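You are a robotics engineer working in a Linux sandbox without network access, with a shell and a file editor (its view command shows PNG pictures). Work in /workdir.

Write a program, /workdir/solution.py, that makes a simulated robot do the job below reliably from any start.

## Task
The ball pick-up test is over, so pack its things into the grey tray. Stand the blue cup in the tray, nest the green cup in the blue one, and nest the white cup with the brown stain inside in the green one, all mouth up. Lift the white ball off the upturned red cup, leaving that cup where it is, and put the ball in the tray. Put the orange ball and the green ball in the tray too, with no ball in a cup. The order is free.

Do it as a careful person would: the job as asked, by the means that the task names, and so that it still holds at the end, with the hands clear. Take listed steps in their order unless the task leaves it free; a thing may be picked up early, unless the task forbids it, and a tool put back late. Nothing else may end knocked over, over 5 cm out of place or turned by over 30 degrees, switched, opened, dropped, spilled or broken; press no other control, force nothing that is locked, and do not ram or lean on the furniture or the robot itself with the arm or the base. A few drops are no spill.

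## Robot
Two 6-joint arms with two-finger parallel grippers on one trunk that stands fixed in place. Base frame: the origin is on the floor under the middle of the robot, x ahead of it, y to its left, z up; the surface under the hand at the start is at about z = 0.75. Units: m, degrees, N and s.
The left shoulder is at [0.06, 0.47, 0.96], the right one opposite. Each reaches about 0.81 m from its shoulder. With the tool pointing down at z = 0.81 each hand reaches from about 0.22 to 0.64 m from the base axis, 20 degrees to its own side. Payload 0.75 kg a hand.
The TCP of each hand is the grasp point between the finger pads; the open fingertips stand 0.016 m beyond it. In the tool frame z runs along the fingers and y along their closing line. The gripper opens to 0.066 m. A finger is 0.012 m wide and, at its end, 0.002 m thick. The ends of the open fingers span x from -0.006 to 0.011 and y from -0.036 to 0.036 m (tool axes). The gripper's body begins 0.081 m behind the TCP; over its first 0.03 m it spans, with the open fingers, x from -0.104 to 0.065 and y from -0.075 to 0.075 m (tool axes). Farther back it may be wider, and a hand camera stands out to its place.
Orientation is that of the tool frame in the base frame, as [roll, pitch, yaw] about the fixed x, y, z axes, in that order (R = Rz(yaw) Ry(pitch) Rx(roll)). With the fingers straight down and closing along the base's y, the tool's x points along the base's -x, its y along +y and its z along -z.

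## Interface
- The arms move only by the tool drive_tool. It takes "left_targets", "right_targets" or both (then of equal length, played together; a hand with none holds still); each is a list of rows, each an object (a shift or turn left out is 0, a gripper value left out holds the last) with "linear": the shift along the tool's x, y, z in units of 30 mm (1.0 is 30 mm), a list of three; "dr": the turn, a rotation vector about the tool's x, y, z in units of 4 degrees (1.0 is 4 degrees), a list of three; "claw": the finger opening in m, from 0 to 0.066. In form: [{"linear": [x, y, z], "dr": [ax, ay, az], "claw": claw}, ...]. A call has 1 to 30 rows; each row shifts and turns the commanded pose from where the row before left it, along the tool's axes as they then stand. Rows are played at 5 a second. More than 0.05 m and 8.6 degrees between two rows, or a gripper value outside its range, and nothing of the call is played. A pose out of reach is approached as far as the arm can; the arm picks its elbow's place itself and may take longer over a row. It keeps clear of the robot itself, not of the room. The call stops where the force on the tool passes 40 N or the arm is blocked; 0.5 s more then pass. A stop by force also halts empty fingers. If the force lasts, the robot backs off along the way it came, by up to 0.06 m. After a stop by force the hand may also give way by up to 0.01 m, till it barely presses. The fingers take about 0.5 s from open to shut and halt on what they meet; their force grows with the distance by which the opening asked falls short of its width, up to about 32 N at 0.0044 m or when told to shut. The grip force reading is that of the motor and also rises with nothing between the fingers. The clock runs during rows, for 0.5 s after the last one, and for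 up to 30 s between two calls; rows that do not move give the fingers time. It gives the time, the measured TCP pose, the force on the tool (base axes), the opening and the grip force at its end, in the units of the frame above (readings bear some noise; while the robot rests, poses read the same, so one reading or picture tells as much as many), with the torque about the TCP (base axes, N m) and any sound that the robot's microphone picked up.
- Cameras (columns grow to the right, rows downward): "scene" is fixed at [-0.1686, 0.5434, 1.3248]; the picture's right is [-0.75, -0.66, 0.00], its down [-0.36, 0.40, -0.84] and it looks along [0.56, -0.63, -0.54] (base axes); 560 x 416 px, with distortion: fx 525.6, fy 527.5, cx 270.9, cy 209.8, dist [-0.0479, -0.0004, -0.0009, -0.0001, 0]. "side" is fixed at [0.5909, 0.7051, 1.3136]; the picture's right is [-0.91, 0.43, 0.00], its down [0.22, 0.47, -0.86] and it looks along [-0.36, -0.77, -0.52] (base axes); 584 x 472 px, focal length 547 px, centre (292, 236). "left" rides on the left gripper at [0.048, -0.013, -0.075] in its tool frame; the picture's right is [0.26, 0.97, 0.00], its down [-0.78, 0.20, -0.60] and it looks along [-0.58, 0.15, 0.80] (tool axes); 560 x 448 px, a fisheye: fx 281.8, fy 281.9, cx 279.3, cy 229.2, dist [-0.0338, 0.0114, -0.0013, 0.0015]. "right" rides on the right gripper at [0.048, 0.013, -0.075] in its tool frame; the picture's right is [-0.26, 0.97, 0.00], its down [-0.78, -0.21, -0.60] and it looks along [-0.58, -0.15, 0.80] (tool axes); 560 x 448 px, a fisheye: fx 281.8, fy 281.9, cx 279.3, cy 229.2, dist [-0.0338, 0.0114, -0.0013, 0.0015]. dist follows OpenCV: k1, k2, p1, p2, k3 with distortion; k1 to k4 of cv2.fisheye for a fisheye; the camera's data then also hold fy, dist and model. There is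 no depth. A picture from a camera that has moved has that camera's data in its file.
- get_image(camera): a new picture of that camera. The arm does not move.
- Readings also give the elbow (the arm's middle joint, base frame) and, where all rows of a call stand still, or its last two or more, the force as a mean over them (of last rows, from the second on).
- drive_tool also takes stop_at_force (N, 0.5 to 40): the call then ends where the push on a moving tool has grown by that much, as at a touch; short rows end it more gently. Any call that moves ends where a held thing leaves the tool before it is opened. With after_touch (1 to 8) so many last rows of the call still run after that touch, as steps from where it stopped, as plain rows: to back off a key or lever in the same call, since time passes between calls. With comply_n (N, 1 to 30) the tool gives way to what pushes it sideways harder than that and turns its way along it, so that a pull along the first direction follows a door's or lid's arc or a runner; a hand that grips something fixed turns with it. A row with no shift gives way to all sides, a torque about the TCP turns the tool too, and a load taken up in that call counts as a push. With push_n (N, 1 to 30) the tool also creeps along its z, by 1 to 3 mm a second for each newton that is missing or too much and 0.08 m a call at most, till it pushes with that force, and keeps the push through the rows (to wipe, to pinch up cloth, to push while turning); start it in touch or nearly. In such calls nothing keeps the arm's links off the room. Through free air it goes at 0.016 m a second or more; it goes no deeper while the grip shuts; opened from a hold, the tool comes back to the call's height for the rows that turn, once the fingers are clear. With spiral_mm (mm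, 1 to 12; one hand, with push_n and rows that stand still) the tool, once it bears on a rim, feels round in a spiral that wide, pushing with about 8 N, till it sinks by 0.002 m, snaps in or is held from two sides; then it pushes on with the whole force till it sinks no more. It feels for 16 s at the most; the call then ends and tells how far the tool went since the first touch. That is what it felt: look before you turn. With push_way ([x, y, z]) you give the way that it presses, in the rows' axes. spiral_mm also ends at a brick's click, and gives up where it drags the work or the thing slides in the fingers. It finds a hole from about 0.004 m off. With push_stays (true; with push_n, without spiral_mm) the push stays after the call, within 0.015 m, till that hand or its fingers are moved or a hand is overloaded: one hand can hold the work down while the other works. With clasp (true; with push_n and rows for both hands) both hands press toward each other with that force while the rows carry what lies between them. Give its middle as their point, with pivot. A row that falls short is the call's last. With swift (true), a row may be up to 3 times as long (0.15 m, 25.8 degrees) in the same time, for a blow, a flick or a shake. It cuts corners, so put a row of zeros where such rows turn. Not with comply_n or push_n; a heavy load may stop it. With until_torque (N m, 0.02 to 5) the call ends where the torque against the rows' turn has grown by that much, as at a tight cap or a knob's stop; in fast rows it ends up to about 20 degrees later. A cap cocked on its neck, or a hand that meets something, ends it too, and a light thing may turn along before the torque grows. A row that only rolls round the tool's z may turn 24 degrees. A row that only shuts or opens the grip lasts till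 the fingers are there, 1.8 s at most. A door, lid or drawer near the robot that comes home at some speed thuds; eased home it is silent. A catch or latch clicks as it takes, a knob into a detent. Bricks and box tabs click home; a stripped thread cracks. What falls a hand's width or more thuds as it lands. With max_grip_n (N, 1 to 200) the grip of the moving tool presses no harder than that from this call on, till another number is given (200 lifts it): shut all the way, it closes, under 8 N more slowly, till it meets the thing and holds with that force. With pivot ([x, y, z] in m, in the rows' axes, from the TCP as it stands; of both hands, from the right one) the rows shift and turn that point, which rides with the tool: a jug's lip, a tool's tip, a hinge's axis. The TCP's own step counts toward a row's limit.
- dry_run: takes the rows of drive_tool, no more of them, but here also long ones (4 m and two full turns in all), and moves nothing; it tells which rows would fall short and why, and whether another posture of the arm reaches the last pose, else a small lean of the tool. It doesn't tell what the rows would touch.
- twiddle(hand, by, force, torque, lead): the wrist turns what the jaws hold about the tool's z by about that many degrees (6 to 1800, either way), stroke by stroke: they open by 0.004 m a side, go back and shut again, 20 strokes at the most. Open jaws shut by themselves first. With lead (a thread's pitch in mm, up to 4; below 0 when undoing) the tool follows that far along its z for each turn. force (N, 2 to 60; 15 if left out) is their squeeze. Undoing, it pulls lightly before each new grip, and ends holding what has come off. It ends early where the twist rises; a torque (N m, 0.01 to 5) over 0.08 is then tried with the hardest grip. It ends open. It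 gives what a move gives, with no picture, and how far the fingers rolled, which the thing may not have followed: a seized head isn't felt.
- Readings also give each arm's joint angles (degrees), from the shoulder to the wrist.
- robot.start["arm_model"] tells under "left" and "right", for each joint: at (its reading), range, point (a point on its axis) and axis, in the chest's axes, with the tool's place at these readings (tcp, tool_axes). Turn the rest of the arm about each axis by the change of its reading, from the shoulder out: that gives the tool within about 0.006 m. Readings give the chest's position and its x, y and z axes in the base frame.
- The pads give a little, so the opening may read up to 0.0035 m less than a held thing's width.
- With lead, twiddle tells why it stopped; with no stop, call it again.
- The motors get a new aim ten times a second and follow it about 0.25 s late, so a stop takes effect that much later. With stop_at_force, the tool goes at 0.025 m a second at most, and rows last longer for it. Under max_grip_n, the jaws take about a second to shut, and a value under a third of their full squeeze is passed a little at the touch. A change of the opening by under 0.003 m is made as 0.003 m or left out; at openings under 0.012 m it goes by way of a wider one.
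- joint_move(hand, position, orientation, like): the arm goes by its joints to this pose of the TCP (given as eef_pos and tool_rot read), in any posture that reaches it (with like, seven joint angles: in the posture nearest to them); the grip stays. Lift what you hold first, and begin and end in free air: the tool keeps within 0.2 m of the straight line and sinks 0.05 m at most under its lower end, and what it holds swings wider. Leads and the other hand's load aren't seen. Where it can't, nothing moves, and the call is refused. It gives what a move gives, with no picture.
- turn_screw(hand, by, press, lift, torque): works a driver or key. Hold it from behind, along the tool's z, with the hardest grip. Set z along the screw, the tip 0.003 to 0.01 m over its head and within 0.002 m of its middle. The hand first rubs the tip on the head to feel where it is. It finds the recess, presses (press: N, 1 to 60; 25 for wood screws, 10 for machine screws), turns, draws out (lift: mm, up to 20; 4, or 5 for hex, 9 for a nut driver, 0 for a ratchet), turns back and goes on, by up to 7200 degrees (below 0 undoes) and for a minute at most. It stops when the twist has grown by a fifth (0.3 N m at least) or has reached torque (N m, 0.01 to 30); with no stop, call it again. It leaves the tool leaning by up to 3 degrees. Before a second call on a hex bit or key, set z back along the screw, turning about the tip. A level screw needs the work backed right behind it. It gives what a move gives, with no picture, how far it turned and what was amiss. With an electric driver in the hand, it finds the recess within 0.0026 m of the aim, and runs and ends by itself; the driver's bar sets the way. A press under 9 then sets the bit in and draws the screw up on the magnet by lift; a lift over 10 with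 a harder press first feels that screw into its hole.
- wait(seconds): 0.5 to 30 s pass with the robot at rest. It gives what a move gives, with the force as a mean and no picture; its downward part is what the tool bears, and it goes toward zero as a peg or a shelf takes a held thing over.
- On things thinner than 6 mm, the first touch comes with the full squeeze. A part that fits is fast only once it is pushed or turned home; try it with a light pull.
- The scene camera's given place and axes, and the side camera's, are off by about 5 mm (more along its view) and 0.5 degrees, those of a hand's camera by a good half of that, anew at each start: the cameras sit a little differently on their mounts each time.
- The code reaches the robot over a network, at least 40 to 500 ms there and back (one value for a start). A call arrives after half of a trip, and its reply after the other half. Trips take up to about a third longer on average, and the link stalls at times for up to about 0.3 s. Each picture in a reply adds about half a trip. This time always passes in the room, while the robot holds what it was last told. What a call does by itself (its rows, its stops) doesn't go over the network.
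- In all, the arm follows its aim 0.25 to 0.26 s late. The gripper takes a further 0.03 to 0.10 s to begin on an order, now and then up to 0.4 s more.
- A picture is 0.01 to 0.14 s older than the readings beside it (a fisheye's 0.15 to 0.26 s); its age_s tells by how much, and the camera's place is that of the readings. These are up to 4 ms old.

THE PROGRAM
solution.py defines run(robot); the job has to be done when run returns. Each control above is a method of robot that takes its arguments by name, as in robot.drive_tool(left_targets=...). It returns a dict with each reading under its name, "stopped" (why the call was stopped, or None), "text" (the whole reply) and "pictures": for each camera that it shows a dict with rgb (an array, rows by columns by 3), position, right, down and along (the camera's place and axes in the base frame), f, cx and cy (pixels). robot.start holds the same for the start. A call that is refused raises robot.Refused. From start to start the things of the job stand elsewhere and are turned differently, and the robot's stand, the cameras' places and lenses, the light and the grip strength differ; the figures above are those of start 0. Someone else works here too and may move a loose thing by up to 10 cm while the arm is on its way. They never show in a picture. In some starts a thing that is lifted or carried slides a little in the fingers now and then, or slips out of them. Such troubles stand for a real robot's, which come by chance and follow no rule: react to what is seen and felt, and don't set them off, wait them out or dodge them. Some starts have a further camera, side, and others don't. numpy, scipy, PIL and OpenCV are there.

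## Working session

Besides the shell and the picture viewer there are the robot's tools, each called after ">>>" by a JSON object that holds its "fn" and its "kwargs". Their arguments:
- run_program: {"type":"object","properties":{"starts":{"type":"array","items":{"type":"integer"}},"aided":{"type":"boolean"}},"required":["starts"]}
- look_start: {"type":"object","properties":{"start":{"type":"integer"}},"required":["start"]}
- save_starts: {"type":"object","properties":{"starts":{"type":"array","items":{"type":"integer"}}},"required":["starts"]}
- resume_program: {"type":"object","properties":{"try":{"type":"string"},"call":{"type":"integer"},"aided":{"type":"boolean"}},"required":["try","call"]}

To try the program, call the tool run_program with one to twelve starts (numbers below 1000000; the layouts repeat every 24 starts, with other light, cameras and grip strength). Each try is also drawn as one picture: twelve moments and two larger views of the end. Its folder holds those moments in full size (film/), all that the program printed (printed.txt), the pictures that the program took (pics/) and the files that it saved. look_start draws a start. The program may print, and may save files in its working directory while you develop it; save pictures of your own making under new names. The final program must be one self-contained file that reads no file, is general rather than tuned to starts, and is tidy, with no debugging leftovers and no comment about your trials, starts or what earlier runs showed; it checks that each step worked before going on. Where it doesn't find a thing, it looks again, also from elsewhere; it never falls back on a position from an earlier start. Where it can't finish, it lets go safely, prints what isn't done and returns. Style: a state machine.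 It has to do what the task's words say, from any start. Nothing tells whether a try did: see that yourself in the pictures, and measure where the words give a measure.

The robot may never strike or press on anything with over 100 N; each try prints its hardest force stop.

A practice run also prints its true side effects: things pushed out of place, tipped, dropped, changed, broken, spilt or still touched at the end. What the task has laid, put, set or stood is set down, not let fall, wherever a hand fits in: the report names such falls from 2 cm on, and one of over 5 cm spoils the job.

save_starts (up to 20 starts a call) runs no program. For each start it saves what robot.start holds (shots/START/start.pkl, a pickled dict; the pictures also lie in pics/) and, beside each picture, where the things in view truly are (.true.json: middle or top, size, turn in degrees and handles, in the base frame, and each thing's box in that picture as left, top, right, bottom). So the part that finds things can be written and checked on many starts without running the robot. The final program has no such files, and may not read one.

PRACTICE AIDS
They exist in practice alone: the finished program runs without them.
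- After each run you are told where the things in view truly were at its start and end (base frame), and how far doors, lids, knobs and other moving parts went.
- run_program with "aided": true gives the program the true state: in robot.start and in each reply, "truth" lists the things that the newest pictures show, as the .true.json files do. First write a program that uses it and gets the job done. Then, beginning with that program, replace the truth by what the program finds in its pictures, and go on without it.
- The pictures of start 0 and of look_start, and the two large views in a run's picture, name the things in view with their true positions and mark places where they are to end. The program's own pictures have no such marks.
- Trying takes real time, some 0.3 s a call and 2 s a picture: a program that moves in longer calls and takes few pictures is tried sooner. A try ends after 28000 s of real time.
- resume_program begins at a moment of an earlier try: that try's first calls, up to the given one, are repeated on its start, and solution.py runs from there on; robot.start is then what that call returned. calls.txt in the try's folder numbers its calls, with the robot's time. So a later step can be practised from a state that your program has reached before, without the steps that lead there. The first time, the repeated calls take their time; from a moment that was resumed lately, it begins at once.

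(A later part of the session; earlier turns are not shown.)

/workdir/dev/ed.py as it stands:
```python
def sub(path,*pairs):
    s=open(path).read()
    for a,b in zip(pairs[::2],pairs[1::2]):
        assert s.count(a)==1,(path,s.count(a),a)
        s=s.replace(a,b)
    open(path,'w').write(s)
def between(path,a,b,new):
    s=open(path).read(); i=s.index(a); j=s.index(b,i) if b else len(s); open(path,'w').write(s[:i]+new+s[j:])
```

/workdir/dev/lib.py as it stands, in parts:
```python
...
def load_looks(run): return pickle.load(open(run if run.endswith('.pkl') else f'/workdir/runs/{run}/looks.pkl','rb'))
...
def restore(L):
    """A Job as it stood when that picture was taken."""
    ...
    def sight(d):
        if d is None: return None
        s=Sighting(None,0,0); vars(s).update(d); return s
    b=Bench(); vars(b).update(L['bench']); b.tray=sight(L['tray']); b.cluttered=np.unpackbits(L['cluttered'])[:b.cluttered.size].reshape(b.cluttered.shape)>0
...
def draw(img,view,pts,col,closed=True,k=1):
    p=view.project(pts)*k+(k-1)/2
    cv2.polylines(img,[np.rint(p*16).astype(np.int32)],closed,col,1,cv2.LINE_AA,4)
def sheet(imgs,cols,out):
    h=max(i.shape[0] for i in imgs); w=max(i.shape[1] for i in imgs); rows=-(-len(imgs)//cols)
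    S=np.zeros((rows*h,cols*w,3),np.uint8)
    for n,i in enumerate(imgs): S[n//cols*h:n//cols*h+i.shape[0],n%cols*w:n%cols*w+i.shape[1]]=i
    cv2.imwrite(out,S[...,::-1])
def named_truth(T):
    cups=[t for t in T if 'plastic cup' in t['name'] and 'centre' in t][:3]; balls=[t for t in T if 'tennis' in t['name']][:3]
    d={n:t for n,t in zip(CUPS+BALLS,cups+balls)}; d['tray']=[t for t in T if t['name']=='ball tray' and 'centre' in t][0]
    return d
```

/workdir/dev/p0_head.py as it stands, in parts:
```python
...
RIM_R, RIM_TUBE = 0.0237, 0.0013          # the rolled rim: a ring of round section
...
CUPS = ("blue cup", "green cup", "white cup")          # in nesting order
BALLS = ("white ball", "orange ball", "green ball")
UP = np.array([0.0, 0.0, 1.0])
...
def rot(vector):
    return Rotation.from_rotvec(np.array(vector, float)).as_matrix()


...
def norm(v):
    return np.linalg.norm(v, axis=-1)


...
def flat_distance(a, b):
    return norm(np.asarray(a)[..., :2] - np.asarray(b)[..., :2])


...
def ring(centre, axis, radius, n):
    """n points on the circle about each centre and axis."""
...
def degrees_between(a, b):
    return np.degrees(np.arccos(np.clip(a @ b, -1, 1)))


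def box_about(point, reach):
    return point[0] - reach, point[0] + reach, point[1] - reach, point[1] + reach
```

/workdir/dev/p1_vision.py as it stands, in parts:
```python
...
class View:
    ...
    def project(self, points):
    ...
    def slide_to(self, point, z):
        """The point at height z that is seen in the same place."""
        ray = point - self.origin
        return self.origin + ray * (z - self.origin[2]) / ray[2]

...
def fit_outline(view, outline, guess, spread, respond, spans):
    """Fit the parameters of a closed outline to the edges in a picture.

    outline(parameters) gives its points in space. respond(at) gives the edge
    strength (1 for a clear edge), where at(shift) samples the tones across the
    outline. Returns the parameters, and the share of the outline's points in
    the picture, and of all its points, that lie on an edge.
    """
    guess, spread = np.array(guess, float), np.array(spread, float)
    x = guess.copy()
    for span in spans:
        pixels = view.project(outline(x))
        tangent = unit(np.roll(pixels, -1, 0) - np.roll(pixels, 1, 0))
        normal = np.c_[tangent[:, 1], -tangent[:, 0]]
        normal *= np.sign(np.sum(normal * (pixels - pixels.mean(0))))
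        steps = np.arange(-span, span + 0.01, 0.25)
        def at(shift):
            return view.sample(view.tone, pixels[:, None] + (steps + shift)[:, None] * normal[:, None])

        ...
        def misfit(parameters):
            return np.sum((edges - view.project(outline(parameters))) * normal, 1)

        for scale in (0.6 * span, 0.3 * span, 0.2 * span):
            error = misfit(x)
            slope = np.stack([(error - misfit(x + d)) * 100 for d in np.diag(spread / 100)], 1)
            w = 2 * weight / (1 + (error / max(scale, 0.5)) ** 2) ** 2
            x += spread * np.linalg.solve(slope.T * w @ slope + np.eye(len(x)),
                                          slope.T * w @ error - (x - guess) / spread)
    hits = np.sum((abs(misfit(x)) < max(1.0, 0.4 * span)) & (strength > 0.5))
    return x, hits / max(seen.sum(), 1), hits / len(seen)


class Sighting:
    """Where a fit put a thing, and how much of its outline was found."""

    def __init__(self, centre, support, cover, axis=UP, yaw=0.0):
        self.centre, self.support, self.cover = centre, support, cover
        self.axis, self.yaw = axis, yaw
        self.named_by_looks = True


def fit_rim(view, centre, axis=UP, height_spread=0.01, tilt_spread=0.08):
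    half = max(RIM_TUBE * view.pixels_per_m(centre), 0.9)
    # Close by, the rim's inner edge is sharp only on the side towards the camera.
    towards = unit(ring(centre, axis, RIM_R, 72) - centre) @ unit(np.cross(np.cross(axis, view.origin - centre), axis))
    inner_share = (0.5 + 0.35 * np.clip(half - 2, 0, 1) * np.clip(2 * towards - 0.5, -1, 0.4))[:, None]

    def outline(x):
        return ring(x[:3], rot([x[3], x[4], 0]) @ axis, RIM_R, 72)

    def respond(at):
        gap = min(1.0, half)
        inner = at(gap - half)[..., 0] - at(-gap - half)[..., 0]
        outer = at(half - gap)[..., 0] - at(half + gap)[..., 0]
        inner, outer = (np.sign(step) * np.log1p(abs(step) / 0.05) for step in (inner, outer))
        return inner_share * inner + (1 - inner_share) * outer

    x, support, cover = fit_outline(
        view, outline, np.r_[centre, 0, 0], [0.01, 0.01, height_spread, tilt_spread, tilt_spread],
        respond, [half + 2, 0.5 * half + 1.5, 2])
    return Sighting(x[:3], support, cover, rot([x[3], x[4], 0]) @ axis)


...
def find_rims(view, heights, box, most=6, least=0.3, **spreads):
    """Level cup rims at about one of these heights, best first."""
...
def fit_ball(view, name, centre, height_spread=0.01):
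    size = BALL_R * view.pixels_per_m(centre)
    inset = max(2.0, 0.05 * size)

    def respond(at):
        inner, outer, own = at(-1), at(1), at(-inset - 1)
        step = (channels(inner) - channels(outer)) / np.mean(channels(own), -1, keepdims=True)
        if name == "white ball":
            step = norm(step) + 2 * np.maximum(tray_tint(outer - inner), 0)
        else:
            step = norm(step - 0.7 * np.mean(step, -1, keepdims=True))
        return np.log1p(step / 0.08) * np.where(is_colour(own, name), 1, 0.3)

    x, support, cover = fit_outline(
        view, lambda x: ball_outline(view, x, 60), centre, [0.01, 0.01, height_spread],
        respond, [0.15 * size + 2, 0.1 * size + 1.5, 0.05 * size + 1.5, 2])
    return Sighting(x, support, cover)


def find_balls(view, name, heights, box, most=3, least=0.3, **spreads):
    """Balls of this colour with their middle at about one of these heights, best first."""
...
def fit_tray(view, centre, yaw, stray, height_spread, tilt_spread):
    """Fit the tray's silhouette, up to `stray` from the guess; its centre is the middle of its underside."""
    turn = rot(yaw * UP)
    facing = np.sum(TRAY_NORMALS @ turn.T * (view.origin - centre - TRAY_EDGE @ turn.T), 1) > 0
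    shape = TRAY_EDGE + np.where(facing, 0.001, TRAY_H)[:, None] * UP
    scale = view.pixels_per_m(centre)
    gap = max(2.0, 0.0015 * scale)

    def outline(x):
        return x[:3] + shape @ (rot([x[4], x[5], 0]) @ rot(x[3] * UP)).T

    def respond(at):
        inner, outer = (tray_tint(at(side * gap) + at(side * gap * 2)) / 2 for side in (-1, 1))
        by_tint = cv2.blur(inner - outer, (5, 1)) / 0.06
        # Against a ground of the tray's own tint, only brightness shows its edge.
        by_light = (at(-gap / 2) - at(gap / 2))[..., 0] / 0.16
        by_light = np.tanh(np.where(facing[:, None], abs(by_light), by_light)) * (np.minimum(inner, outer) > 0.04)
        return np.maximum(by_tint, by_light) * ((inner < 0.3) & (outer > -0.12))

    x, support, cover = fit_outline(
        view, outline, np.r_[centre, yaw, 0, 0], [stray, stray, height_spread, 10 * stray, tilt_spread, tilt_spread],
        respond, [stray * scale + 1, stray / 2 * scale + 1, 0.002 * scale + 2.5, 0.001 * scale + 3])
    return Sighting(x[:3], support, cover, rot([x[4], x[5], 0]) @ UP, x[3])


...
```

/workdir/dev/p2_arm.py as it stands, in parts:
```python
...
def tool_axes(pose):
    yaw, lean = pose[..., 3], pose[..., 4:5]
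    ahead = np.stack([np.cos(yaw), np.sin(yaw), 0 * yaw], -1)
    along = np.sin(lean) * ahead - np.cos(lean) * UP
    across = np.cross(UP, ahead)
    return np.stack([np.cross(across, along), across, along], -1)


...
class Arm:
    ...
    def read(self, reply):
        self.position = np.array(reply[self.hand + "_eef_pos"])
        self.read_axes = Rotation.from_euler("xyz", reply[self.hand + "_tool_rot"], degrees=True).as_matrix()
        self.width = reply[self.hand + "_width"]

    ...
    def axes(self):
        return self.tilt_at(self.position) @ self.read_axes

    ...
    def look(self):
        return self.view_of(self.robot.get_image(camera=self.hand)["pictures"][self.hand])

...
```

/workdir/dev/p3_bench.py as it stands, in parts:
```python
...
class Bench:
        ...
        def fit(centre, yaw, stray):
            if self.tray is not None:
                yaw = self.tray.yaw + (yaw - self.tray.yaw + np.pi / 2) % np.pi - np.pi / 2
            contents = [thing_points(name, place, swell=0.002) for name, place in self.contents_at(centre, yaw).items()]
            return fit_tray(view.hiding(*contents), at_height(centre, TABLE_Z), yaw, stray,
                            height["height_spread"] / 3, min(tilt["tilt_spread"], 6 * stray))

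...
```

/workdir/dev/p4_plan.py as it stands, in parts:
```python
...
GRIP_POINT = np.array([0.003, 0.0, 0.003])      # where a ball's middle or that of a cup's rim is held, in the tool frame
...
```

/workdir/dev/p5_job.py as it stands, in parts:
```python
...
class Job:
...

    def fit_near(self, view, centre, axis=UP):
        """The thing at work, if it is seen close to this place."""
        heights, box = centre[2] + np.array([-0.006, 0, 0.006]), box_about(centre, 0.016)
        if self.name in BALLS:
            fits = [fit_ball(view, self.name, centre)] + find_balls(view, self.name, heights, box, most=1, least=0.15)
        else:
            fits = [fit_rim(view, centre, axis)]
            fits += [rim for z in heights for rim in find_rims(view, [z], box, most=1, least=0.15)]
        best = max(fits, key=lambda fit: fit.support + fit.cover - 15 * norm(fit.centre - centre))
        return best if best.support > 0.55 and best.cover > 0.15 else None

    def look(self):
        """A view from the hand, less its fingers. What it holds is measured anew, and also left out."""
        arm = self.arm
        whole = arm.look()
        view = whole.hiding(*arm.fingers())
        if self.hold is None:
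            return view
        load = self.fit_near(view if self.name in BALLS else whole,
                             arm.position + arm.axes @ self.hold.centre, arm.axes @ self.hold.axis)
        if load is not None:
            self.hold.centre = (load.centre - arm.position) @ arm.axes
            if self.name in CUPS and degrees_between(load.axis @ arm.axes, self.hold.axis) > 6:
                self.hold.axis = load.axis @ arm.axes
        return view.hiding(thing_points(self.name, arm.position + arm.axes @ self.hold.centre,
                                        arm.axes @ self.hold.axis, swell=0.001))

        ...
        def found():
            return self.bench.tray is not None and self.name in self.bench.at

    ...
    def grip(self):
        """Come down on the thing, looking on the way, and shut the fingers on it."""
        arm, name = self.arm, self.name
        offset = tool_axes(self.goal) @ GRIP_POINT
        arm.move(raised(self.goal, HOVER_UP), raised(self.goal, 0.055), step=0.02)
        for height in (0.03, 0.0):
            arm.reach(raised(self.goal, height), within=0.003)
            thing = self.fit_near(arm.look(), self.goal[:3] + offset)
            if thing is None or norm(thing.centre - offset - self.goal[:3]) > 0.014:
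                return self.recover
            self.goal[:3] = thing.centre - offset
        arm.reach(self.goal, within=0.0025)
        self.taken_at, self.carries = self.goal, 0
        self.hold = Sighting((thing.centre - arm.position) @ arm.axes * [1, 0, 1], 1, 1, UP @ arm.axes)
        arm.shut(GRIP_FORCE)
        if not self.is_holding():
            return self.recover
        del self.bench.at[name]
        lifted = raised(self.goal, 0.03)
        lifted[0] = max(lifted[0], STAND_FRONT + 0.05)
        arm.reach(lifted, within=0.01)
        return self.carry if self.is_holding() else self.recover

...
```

View /workdir/view/see.png

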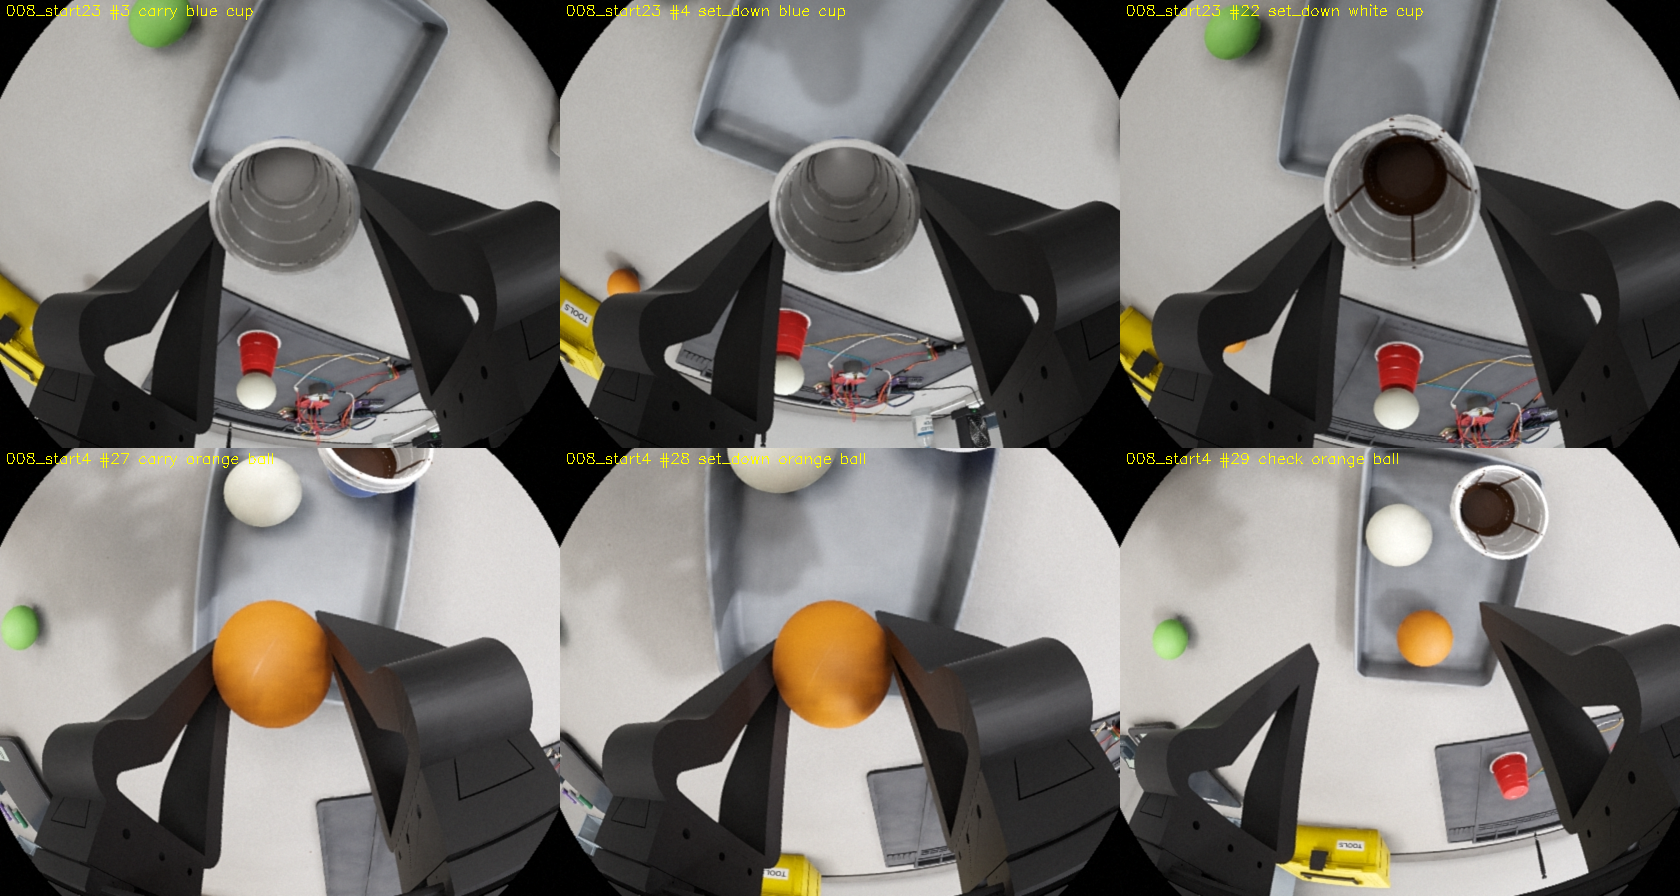

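```bash
cd /workdir && cat > dev/t_held.py <<'E'
"""Close-up rim fits (held cup, last look before the grip, rim under the held cup) against the truth."""
exec(open('/workdir/dev/lib.py').read())
import multiprocessing as mp, os
def one(run):
    out=[]
    for i,L in enumerate(load_looks(run)):
        if L['camera'] not in ('left','right') or not L['truth'] or L['name'] not in CUPS or L['state'] not in ('grip','carry','set_down'): continue
        j,pic=restore(L); T=named_truth(L['truth']); arm=j.arm; t=T[j.name]; p=np.array(t['centre'])+(0,0,.0212)
        whole=arm.look()
        if j.hold is None: f=j.fit_near(whole,j.goal[:3]+tool_axes(j.goal)@GRIP_POINT); kind='grip'
        else: f=j.fit_near(whole,arm.position+arm.axes@j.hold.centre,arm.axes@j.hold.axis); kind='held'
        out.append((kind,run,i,0 if f is None else f.support,np.nan if f is None else degrees_between(f.axis,UP)-t['tilt'],np.nan if f is None else (f.centre-p)[2]*1000,0))
        if L['state']=='set_down' and j.bench.stack and flat_distance(j.goal,j.bench.at[j.bench.stack[-1]])<.03:
            v=j.look(); top=j.bench.stack[-1]; r=j.fit_near(v,j.bench.at[top]); q=np.array(T[top]['centre'])+(0,0,.0212)
            e=np.full(3,np.nan) if r is None or f is None else ((r.centre-q)-(f.centre-p))*1000
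            out.append(('under',run,i,0 if r is None else r.support,norm(e[:2]),e[2],np.degrees(j.goal[4]),0 if r is None else r.cover))
    return out
if __name__=='__main__':
    runs=[os.path.basename(d) for a in sys.argv[1:] for d in sorted(glob.glob('/workdir/runs/'+a)) if os.path.exists(d+'/looks.pkl')]
    with mp.Pool(2) as p: R=sum(p.map(one,runs,1),[])
    for k in ('grip','held'):
        A=np.array([r[3:6] for r in R if r[0]==k]); print(k,len(A),'support p0/5/50',np.percentile(A[:,0],[0,5,50]),'tilt err p50/95/100',np.nanpercentile(abs(A[:,1]),[50,95,100]),'z p5/50/95',np.nanpercentile(A[:,2],[5,50,95]))
    print('under: lean support cover xy z'); U=sorted([r for r in R if r[0]=='under'],key=lambda r:r[6])
    print(' | '.join('%d %.2f/%.2f %.1f %.1f'%(r[6],r[3],r[7],r[4],r[5]) for r in U))
E
export OMP_NUM_THREADS=1; python3 dev/t_held.py '007*' '008*'
python3 - <<'E'
exec(open('dev/ed.py').read())
sub('dev/p1_vision.py','''        inner, outer = (np.sign(step) * np.log1p(abs(step) / 0.05) for step in (inner, outer))
''','''        outer = np.maximum(outer, -0.7 * close * outer)         # a rim in the hand's shadow may be the darker
        inner, outer = (np.sign(step) * np.log1p(abs(step) / 0.05) for step in (inner, outer))
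''','''    inner_share = (0.5 + 0.35 * np.clip(half - 2, 0, 1) * np.clip(2 * towards - 0.5, -1, 0.4))[:, None]
''','''    close = np.clip(half - 2, 0, 1)
    inner_share = (0.5 + 0.35 * close * np.clip(2 * towards - 0.5, -1, 0.4))[:, None]
''')
E
python3 dev/t_held.py '007*' '008*'
```

```text
grip 80 support p0/5/50 [0.56 0.65 0.89] tilt err p50/95/100 [1.76 4.65 8.48] z p5/50/95 [-1.84  0.73  3.76]
held 101 support p0/5/50 [0.   0.67 0.81] tilt err p50/95/100 [0.73 3.47 8.19] z p5/50/95 [-3.13 -0.91  2.34]
under: lean support cover xy z
-15 0.00/0.00 nan nan | -15 0.00/0.00 nan nan | -15 0.00/0.00 nan nan | -15 0.00/0.00 nan nan | -15 0.00/0.00 nan nan | -10 0.00/0.00 nan nan | -10 0.00/0.00 nan nan | -10 0.00/0.00 nan nan | -10 0.00/0.00 nan nan | -10 0.00/0.00 nan nan | -4 1.00/0.38 1.3 -0.0 | 0 1.00/0.43 0.8 0.9 | 0 1.00/0.36 0.6 4.3 | 0 1.00/0.40 0.6 1.6 | 0 1.00/0.36 0.7 2.3 | 0 1.00/0.36 0.6 0.2 | 0 1.00/0.40 1.6 -1.2 | 0 1.00/0.42 1.0 2.9 | 0 1.00/0.40 2.0 2.5 | 0 1.00/0.33 1.1 0.4 | 0 1.00/0.38 2.6 4.6 | 0 1.00/0.39 2.9 1.0 | 0 1.00/0.38 1.8 1.8 | 5 1.00/0.47 1.9 2.4 | 5 1.00/0.49 1.7 3.8 | 5 1.00/0.49 3.9 9.6 | 5 1.00/0.47 1.1 1.9 | 6 1.00/0.44 2.0 5.7 | 10 1.00/0.53 1.6 2.8 | 10 1.00/0.50 2.4 2.6 | 10 1.00/0.47 0.5 1.3 | 14 1.00/0.51 6.3 11.8 | 25 1.00/0.61 2.6 1.6
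grip 80 support p0/5/50 [0.72 0.79 0.94] tilt err p50/95/100 [2.   4.96 7.26] z p5/50/95 [-4.46  0.52  3.4 ]
held 101 support p0/5/50 [0.68 0.81 0.89] tilt err p50/95/100 [0.91 3.89 4.67] z p5/50/95 [-4.81 -1.09  1.74]
under: lean support cover xy z
-15 0.00/0.00 nan nan | -15 0.00/0.00 nan nan | -15 0.00/0.00 nan nan | -15 0.62/0.18 17.1 3.8 | -15 0.00/0.00 nan nan | -10 0.00/0.00 nan nan | -10 0.00/0.00 nan nan | -10 0.00/0.00 nan nan | -10 0.00/0.00 nan nan | -10 0.00/0.00 nan nan | -4 1.00/0.38 1.3 0.5 | 0 1.00/0.43 0.8 0.9 | 0 1.00/0.36 0.8 4.8 | 0 1.00/0.40 1.2 3.0 | 0 1.00/0.36 0.7 2.2 | 0 1.00/0.36 0.5 0.2 | 0 1.00/0.40 2.6 1.3 | 0 1.00/0.40 0.8 2.9 | 0 1.00/0.40 2.1 2.7 | 0 1.00/0.33 1.1 0.5 | 0 1.00/0.40 3.0 4.7 | 0 1.00/0.39 2.8 1.3 | 0 1.00/0.36 1.7 1.4 | 5 1.00/0.47 1.9 2.3 | 5 1.00/0.49 1.5 3.5 | 5 1.00/0.51 6.0 13.3 | 5 1.00/0.47 0.9 2.4 | 6 1.00/0.46 2.0 4.8 | 10 1.00/0.53 1.6 2.8 | 10 1.00/0.51 4.1 4.7 | 10 1.00/0.47 1.0 3.4 | 14 1.00/0.51 6.2 12.0 | 25 1.00/0.60 2.5 1.5
```

```bash
cd /workdir && cat > dev/t.py <<'E'
exec(open('/workdir/dev/lib.py').read())
import os
imgs=[]
for d in sorted(glob.glob('runs/00[78]*')):
    run=os.path.basename(d)
    for i,L in enumerate(load_looks(run)):
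        if L['state']!='set_down' or L['name'] not in CUPS[1:] or not L['truth']: continue
        j,pic=restore(L); T=named_truth(L['truth']); arm=j.arm
        if flat_distance(j.goal,j.bench.at[j.bench.stack[-1]])>.03: continue
        v=j.look(); top=j.bench.stack[-1]; r=j.fit_near(v,j.bench.at[top])
        if r is None: continue
        h=arm.position+arm.axes@j.hold.centre
        q=np.array(T[top]['centre'])+(0,0,.0212); p=np.array(T[j.name]['centre'])+(0,0,.0212)
        e=((r.centre-q)-(h-p))*1000
        print(run,i,'lean %.0f'%np.degrees(j.goal[4]),'under',(r.centre-q)*1000,'tilt %.1f'%degrees_between(r.axis,UP),'held',(h-p)*1000,'tilt',T[j.name]['tilt'],'rel',e)
        if norm(e[:2])>3.5:
            img=cv2.resize(pic['rgb'],None,fx=3,fy=3,interpolation=cv2.INTER_CUBIC)
            draw(img,v,ring(r.centre,r.axis,RIM_R,60),(255,0,0),True,3); draw(img,v,ring(h,arm.axes@j.hold.axis,RIM_R,60),(0,255,0),True,3)
            c=(v.project(h)*3).astype(int); imgs.append(img[max(c[1]-450,0):c[1]+250,c[0]-280:c[0]+280])
sheet(imgs,3,'view/see.png')
E
python3 dev/t.py
```

```text
007_start0 10 lean -0 under [-1.36 -2.66  3.27] tilt 1.2 held [-1.17 -3.42 -1.5 ] tilt 1 rel [-0.18  0.76  4.77]
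007_start0 16 lean -0 under [-1.62 -2.45  1.95] tilt 1.4 held [-0.9  -3.39 -1.09] tilt 0 rel [-0.72  0.94  3.05]
007_start1 10 lean 7 under [-0.63 -7.55  2.59] tilt 1.8 held [ 0.08 -5.73 -2.18] tilt 6 rel [-0.71 -1.82  4.76]
007_start1 16 lean 11 under [-4.33  7.8   4.11] tilt 2.9 held [-3.76  8.58  0.68] tilt 0 rel [-0.58 -0.78  3.43]
007_start2 11 lean 0 under [-0.43  8.7   6.45] tilt 1.1 held [2.2  7.26 1.77] tilt 2 rel [-2.62  1.44  4.68]
007_start2 17 lean 0 under [-1.11  8.76  4.46] tilt 1.8 held [1.05 6.93 3.13] tilt 1 rel [-2.15  1.83  1.33]
007_start3 10 lean 15 under [-2.66 -1.54  1.72] tilt 0.8 held [  1.69  -5.92 -10.25] tilt 2 rel [-4.35  4.38 11.97]
008_start12 16 lean 10 under [-1.45  2.83  2.7 ] tilt 0.2 held [ 0.13  2.43 -0.07] tilt 1 rel [-1.58  0.4   2.78]
008_start12 22 lean 0 under [-0.76  3.15  0.12] tilt 1.2 held [ 0.32  3.3  -0.34] tilt 1 rel [-1.08 -0.15  0.45]
008_start17 10 lean 0 under [-0.35  2.57  0.76] tilt 2.0 held [ 1.19  1.16 -1.98] tilt 0 rel [-1.54  1.41  2.74]
008_start17 16 lean 0 under [-0.34  2.76 -0.91] tilt 2.3 held [ 1.23  2.08 -2.29] tilt 1 rel [-1.56  0.68  1.39]
008_start18 16 lean -0 under [0.64 8.17 0.36] tilt 0.6 held [ 0.5   8.9  -1.86] tilt 0 rel [ 0.14 -0.73  2.23]
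008_start18 22 lean -0 under [ 0.66  8.23 -1.85] tilt 0.9 held [ 1.18  8.25 -2.02] tilt 1 rel [-0.52 -0.02  0.17]
008_start23 16 lean 0 under [ 0.98 -0.91  1.72] tilt 0.6 held [ 1.29 -0.23 -1.15] tilt 0 rel [-0.32 -0.68  2.87]
008_start23 38 lean -0 under [ 1.19 -0.57  0.31] tilt 0.5 held [ 1.53  0.2  -0.57] tilt 0 rel [-0.35 -0.77  0.89]
008_start4 10 lean 10 under [-6.64 -7.66  3.51] tilt 0.6 held [ -3.34 -10.02  -1.23] tilt 1 rel [-3.3   2.36  4.74]
008_start4 16 lean -5 under [-5.6   7.87 -0.47] tilt 0.9 held [-4.43  8.47 -0.93] tilt 1 rel [-1.18 -0.6   0.46]
008_start6 10 lean 5 under [-1.84 -0.9   2.86] tilt 2.0 held [-0.33 -0.77 -0.64] tilt 1 rel [-1.51 -0.13  3.5 ]
008_start6 16 lean 5 under [-1.98 -0.96  1.67] tilt 2.7 held [-0.09 -0.86 -0.61] tilt 1 rel [-1.89 -0.1   2.28]
008_start8 10 lean 5 under [1.46 1.9  0.44] tilt 1.8 held [  5.3   -2.74 -12.83] tilt 1 rel [-3.84  4.63 13.27]
008_start8 23 lean -15 under [ 6.96 15.88  2.5 ] tilt 0.1 held [ 0.36  0.07 -1.32] tilt 2 rel [ 6.59 15.8   3.81]
008_start8 33 lean 5 under [-1.94  4.33 -0.68] tilt 3.1 held [-1.55  5.09 -3.07] tilt 1 rel [-0.38 -0.76  2.39]
008_start9 10 lean 25 under [ 2.6  -4.05 -0.87] tilt 1.4 held [ 4.9  -3.12 -2.35] tilt 1 rel [-2.3  -0.92  1.48]
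008_start9 16 lean -0 under [-0.21 -2.35 -0.39] tilt 1.0 held [ 2.32 -2.73 -1.67] tilt 0 rel [-2.53  0.38  1.28]
```

View /workdir/view/see.png

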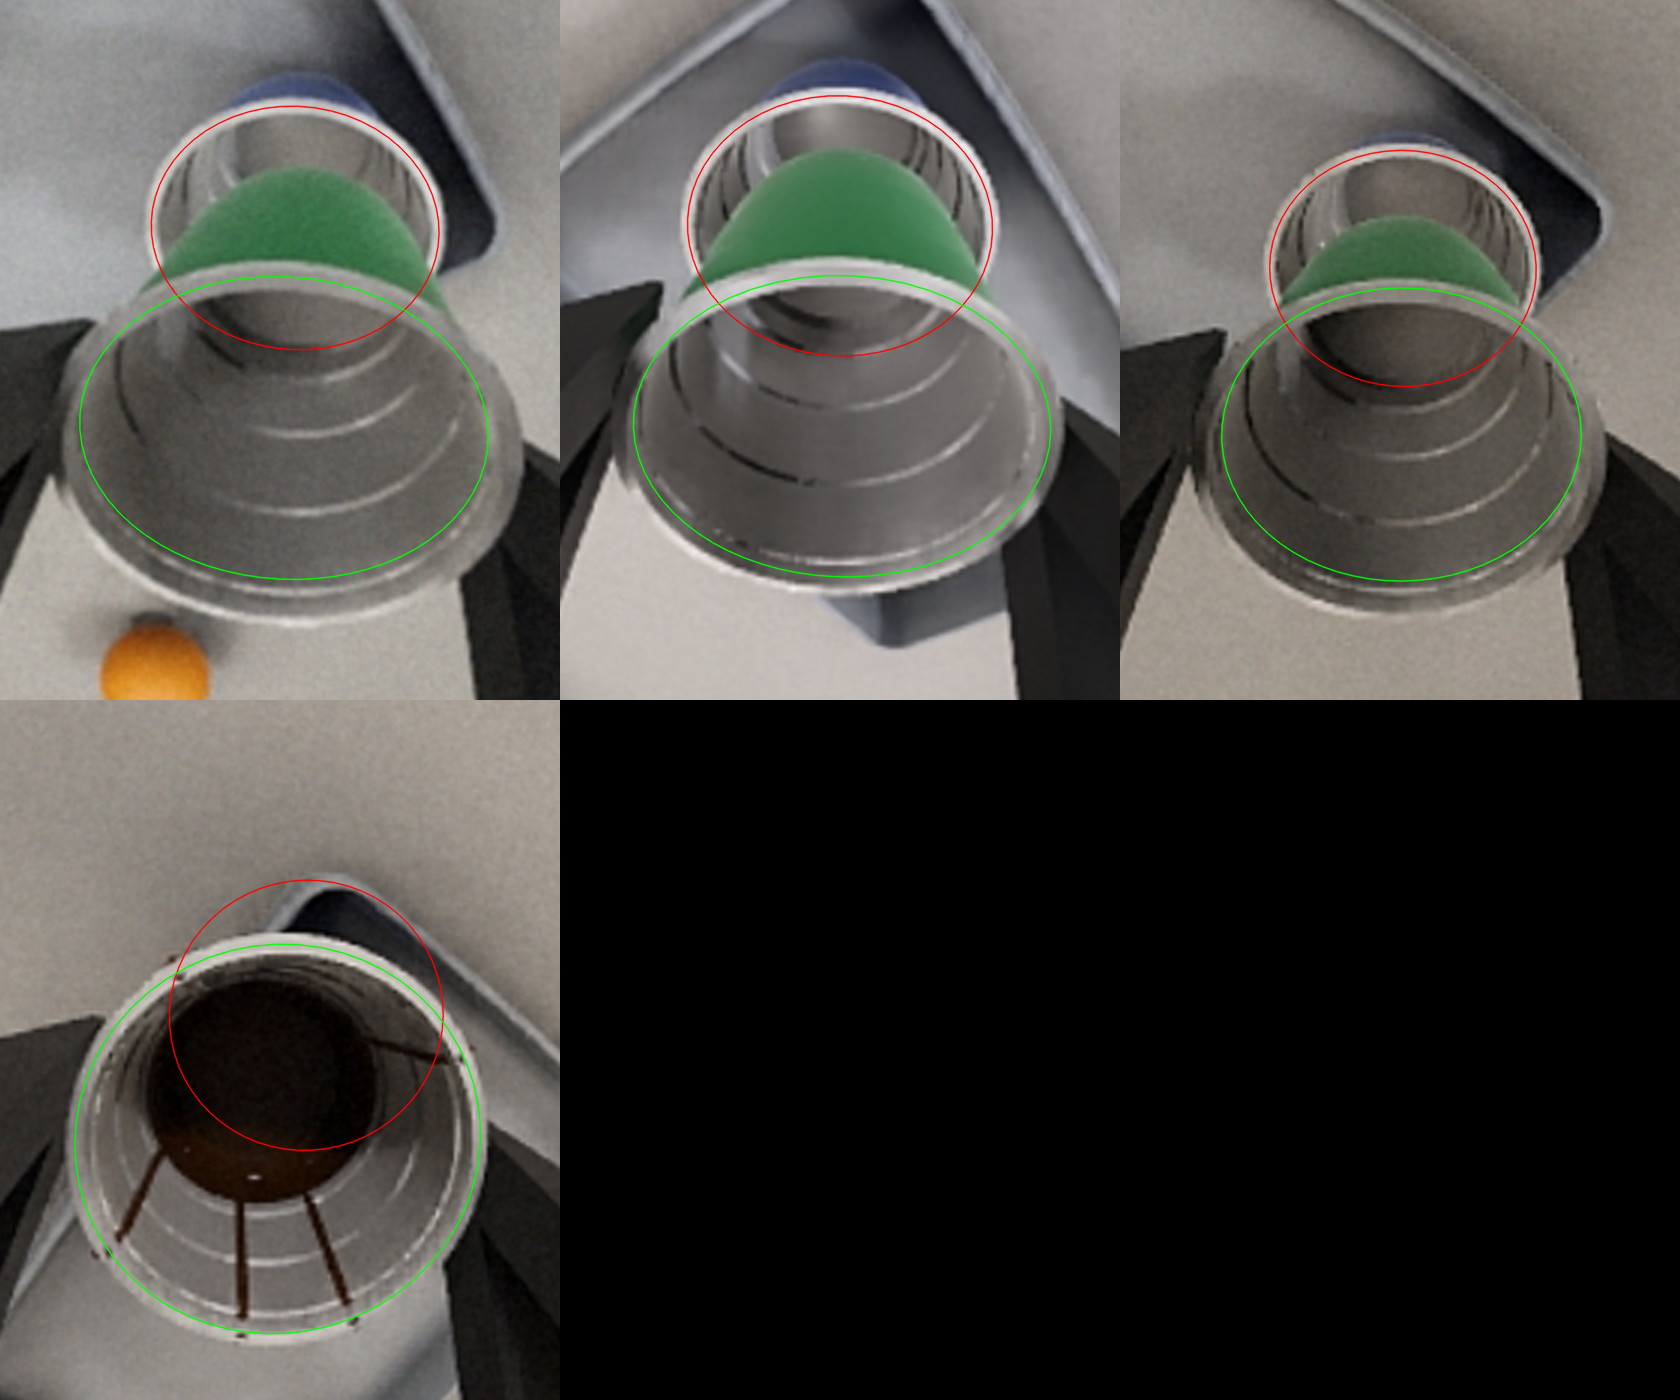

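```bash
cd /workdir && python3 - <<'E'
exec(open('dev/ed.py').read())
sub('dev/p1_vision.py','''    outline. Returns the parameters, and the share of the outline's points in
    the picture, and of all its points, that lie on an edge.
''','''    outline. Returns the parameters, and how well they fit (see Sighting).
''','''    hits = np.sum((abs(misfit(x)) < max(1.0, 0.4 * span)) & (strength > 0.5))
    return x, hits / max(seen.sum(), 1), hits / len(seen)
''','''    hits = (abs(misfit(x)) < max(1.0, 0.4 * span)) & (strength > 0.5)
    return x, (hits.sum() / max(seen.sum(), 1), hits.mean(), np.mean(hits * strength))
''','''    """Where a fit put a thing, and how much of its outline was found."""

    def __init__(self, centre, support, cover, axis=UP, yaw=0.0):
        self.centre, self.support, self.cover = centre, support, cover
        self.axis, self.yaw = axis, yaw
''','''    """Where a fit put a thing, and how well.

    `support` is the share of the outline in view that lies on an edge, `cover`
    that share of the whole outline, and `clarity` the edges' mean strength.
    """

    def __init__(self, centre, quality=(1, 1, 1), axis=UP, yaw=0.0):
        self.centre, self.axis, self.yaw = centre, axis, yaw
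        self.support, self.cover, self.clarity = quality
''','''    x, support, cover = fit_outline(
        view, outline, np.r_[centre, 0, 0]''','''    x, quality = fit_outline(
        view, outline, np.r_[centre, 0, 0]''','Sighting(x[:3], support, cover, rot([x[3]','Sighting(x[:3], quality, rot([x[3]',
'''    x, support, cover = fit_outline(
        view, lambda''','''    x, quality = fit_outline(
        view, lambda''','Sighting(x, support, cover)','Sighting(x, quality)',
'''    x, support, cover = fit_outline(
        view, outline, np.r_[centre, yaw''','''    x, quality = fit_outline(
        view, outline, np.r_[centre, yaw''','Sighting(x[:3], support, cover, rot([x[4]','Sighting(x[:3], quality, rot([x[4]')
sub('dev/p5_job.py',"* [1, 0, 1], 1, 1, UP @ arm.axes)","* [1, 0, 1], axis=UP @ arm.axes)")
between('dev/p5_job.py','    def fit_near(','    def look(','''    def fit_near(self, view, centre, axis=UP, tilt_spread=0.08):
        """The thing at work, if it is seen close to this place."""
        heights, box = centre[2] + np.array([-0.006, 0, 0.006]), box_about(centre, 0.016)
        guesses = [view.slide_to(centre, z) for z in heights]
        if self.name in BALLS:
            fits = [fit_ball(view, self.name, guess) for guess in guesses]
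            fits += find_balls(view, self.name, heights, box, most=1, least=0.15)
        else:
            fits = [fit_rim(view, guess, axis, tilt_spread=tilt_spread) for guess in guesses]
            fits += [rim for z in heights for rim in find_rims(view, [z], box, most=1, least=0.15, tilt_spread=tilt_spread)]
        best = max(fits, key=lambda fit: fit.support + fit.clarity - 10 * norm(fit.centre - centre))
        return best if best.support > 0.65 and best.cover > 0.22 else None

''')
sub('dev/lib.py','s=Sighting(None,0,0)','s=Sighting(None)')
E
cat > dev/t.py <<'E'
exec(open('/workdir/dev/lib.py').read())
import os
R=[]
for d in sorted(glob.glob('runs/00[78]*')):
    run=os.path.basename(d)
    for i,L in enumerate(load_looks(run)):
        if L['state']!='set_down' or L['name'] not in CUPS[1:] or not L['truth']: continue
        j,pic=restore(L); T=named_truth(L['truth']); arm=j.arm
        if flat_distance(j.goal,j.bench.at[j.bench.stack[-1]])>.03 or j.goal[4]<-.12: continue
        v=j.look(); top=j.bench.stack[-1]; h=arm.position+arm.axes@j.hold.centre
        q=np.array(T[top]['centre'])+(0,0,.0212); p=np.array(T[j.name]['centre'])+(0,0,.0212)
        Y=rot(j.goal[3]*UP); row=[]
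        for ts in (.08,.02,.002):
            r=j.fit_near(v,j.bench.at[top],tilt_spread=ts); row+=list(((r.centre-q)-(h-p))@Y*1000)
        R.append(row+[(h-p)[2]*1000]); print(run,i,j.name,np.round(R[-1],1))
R=np.array(R); print(R.mean(0),R.std(0),sep='\n')
E
export OMP_NUM_THREADS=1; python3 dev/t.py; python3 dev/t_held.py '007*' '008*' | head -2
```

```text
007_start0 10 green cup [-0.8  0.2  4.8 -0.9  0.1  5.9 -0.9  0.1  6.1 -1.5]
007_start0 16 white cup [-0.9  0.1  2.8 -0.9  0.   2.9 -0.9  0.   3.  -0.2]
007_start1 10 green cup [ 1.4 -1.4  4.8  1.4 -1.4  5.3  1.3 -1.4  5.6 -2.2]
007_start1 16 white cup [-0.9  0.2  3.4 -0.8  0.2  4.  -0.9  0.2  3.9  0.7]
007_start2 11 green cup [-2.9 -0.8  4.9 -3.  -0.9  5.9 -3.  -0.9  5.7  1.8]
007_start2 17 white cup [-2.8 -0.2  1.3 -2.8 -0.2  2.3 -2.9 -0.2  2.6  3.1]
007_start3 10 green cup [-2.  -0.6  5.4 -2.1 -0.6  5.8 -2.  -0.6  5.6 -3.6]
008_start12 16 green cup [-0.9  1.3  2.8 -0.9  1.3  2.7 -0.9  1.3  2.7 -0.1]
008_start12 22 white cup [-0.9  0.6  0.5 -0.9  0.5  0.1 -0.9  0.5  0.1 -0.3]
008_start17 10 green cup [-2.2  0.1  3.3 -2.1  0.1  3.2 -2.1  0.1  3.2 -2.1]
008_start17 16 white cup [-1.8 -0.5  3.  -1.8 -0.5  2.5 -1.8 -0.5  2.5 -2.3]
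008_start18 16 green cup [-0.3 -0.7  2.7 -0.3 -0.7  2.2 -0.3 -0.7  2.4 -1.9]
008_start18 22 white cup [-0.5  0.3  0.2 -0.5  0.2  0.1 -0.5  0.2  0.2 -2. ]
008_start23 16 green cup [-0.7 -0.3  2.5 -0.6 -0.3  2.5 -0.6 -0.3  2.8 -1.1]
008_start23 38 white cup [-0.5 -0.4  1.4 -0.6 -0.4  1.5 -0.5 -0.4  1.5 -1.1]
008_start4 10 green cup [-3.5 -2.1  4.7 -3.4 -2.1  4.8 -3.4 -2.1  4.8 -1.2]
008_start4 16 white cup [-0.8  0.5  0.5 -0.8  0.5  0.1 -0.8  0.5  0.4 -1.5]
008_start6 10 green cup [-0.8 -1.4  3.5 -0.7 -1.3  3.8 -0.7 -1.3  3.8 -0.6]
008_start6 16 white cup [-1.  -1.6  2.3 -1.  -1.6  2.8 -1.  -1.6  2.9 -0.6]
008_start8 10 green cup [-2.   0.5  4.8 -1.9  0.5  4.9 -1.9  0.5  4.8 -4. ]
008_start8 33 white cup [-0.8 -0.1  2.4 -0.7 -0.1  2.9 -0.8 -0.1  3.3 -3.1]
008_start9 10 green cup [-2.5  0.   1.4 -2.3 -0.   1.4 -2.2  0.   1.3 -2.3]
008_start9 16 white cup [-1.9  1.9  2.7 -1.9  1.9  2.5 -1.9  1.9  2.4 -1.7]
[-1.31 -0.19  2.87 -1.28 -0.21  3.05 -1.29 -0.21  3.11 -1.22]
[1.04 0.89 1.5  1.04 0.89 1.74 1.02 0.89 1.72 1.59]
grip 80 support p0/5/50 [0.72 0.81 0.93] tilt err p50/95/100 [2.02 4.96 7.26] z p5/50/95 [-7.63  0.1   3.11]
held 101 support p0/5/50 [0.75 0.82 0.89] tilt err p50/95/100 [0.96 4.   4.67] z p5/50/95 [-4.81 -1.28  1.74]
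```

```bash
cd /workdir && cat > dev/t.py <<'E'
exec(open('/workdir/dev/lib.py').read())
import os
imgs=[]
for d in sorted(glob.glob('runs/00[78]*')):
    run=os.path.basename(d); zs=[]
    for i,L in enumerate(load_looks(run)):
        if L['state']!='grip' or L['name'] not in CUPS or not L['truth']: continue
        j,pic=restore(L); T=named_truth(L['truth']); arm=j.arm
        v=arm.look(); g=j.goal[:3]+tool_axes(j.goal)@GRIP_POINT; r=j.fit_near(v,g); p=np.array(T[j.name]['centre'])+(0,0,.0212)
        zs.append('%s%.0f'%(j.name[0],(r.centre-p)[2]*1000))
        if (r.centre-p)[2]<-.0045:
            img=cv2.resize(pic['rgb'],None,fx=2.5,fy=2.5,interpolation=cv2.INTER_CUBIC)
            draw(img,v,ring(r.centre,r.axis,RIM_R,60)[::2],(255,0,0),True,2.5)
            c=(v.project(r.centre)*2.5).astype(int); imgs.append(img[max(c[1]-230,0):c[1]+230,c[0]-230:c[0]+230].copy()); cv2.putText(imgs[-1],f'{run} {i} {zs[-1]}',(5,15),0,.5,(255,255,0))
    print(run,zs)
sheet(imgs[:6],3,'view/see.png')
E
export OMP_NUM_THREADS=1; python3 dev/t.py
```

```text
007_start0 ['b1', 'b0', 'g1', 'g1', 'w1', 'w-6']
007_start1 ['b1', 'b1', 'g0', 'g2', 'w4', 'w3']
007_start2 ['b3', 'b3', 'g2', 'g-5', 'w5', 'w-2']
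007_start3 ['b0', 'b-4', 'g1', 'g-4']
008_start12 ['b1', 'b-4', 'g3', 'g3', 'g1', 'g0', 'w-0', 'w-8']
008_start17 ['b1', 'b-5', 'g-9', 'g-6', 'w-0', 'w-4']
008_start18 ['b2', 'b-4', 'g0', 'g-6', 'g-2', 'g-2', 'w-2', 'w-10']
008_start23 ['b1', 'b1', 'g-0', 'g-3', 'g1', 'g-6', 'w-1', 'w-1', 'w1', 'w0']
008_start4 ['b1', 'b-1', 'g2', 'g-1', 'w1', 'w0']
008_start6 ['b1', 'b-5', 'g1', 'g-2', 'w-8', 'w-4']
008_start8 ['b0', 'b-5', 'g1', 'g-5', 'w-2', 'w-3', 'w-1', 'w-8']
008_start9 ['b2', 'b-3', 'g3', 'g0', 'w3', 'w-4']
```

View /workdir/view/see.png

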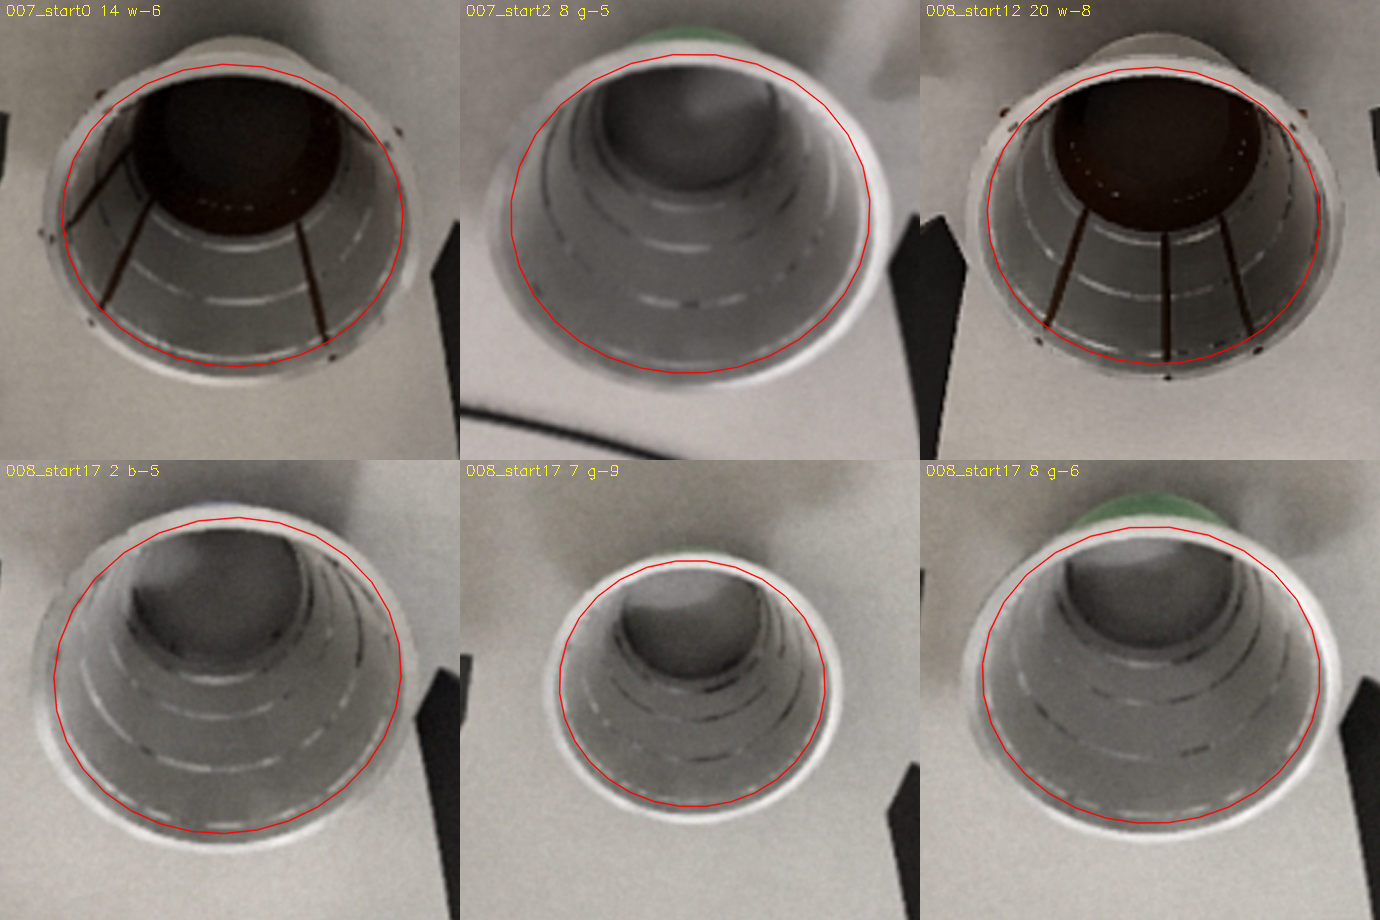

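```bash
cd /workdir && python3 - <<'E'
exec(open('dev/ed.py').read())
sub('dev/p1_vision.py','def fit_rim(view, centre, axis=UP, height_spread=0.01, tilt_spread=0.08):','def fit_rim(view, centre, axis=UP, height_spread=0.01, tilt_spread=0.08, shaded=False):',
'''        outer = np.maximum(outer, -0.7 * close * outer)         # a rim in the hand's shadow may be the darker
''','''        if shaded:          # in the hand's shadow, the rim may be darker than what lies behind it
            outer = np.maximum(outer, -KK[0] * outer)
''')
sub('dev/p5_job.py','def fit_near(self, view, centre, axis=UP, tilt_spread=0.08):','def fit_near(self, view, centre, axis=UP, shaded=False):',
'axis, tilt_spread=tilt_spread) for guess','axis, shaded=shaded) for guess','least=0.15, tilt_spread=tilt_spread)]','least=0.15, shaded=shaded)]',
'arm.axes @ self.hold.centre, arm.axes @ self.hold.axis)\n        if load','arm.axes @ self.hold.centre, arm.axes @ self.hold.axis, shaded=True)\n        if load')
E
cat > dev/t.py <<'E'
exec(open('/workdir/dev/lib.py').read())
import os
KK=[0]; R=[]; G=[]
for d in sorted(glob.glob('runs/00[78]*')):
    run=os.path.basename(d); z0=None
    for i,L in enumerate(load_looks(run)):
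        if L['name'] not in CUPS or not L['truth'] or L['state'] not in ('grip','carry','set_down'): continue
        j,pic=restore(L); T=named_truth(L['truth']); arm=j.arm; v=arm.look(); t=T[j.name]; p=np.array(t['centre'])+(0,0,.0212)
        if j.hold is None:
            r=j.fit_near(v,j.goal[:3]+tool_axes(j.goal)@GRIP_POINT); G.append(((r.centre-p)[2]*1000,r.support)); continue
        row=[]
        for KK[0] in (0,.15,.35,.7):
            r=j.fit_near(v,arm.position+arm.axes@j.hold.centre,arm.axes@j.hold.axis,shaded=True)
            row+=[np.nan]*3 if r is None else [(r.centre-p)[2]*1000,abs(degrees_between(r.axis,UP)-t['tilt']),r.support]
        R.append(row)
R=np.array(R); print(np.isnan(R).sum(0)); print(np.nanpercentile(R,[0,5,50,95,100],axis=0)); print(np.percentile(G,[0,5,50,95,100],axis=0).T)
E
export OMP_NUM_THREADS=1; python3 dev/t.py
```

```text
Traceback (most recent call last):
  File "/workdir/dev/t.py", line 10, in <module>
    r=j.fit_near(v,j.goal[:3]+tool_axes(j.goal)@GRIP_POINT); G.append(((r.centre-p)[2]*1000,r.support)); continue
                                                                        ^^^^^^^^
AttributeError: 'NoneType' object has no attribute 'centre'
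```

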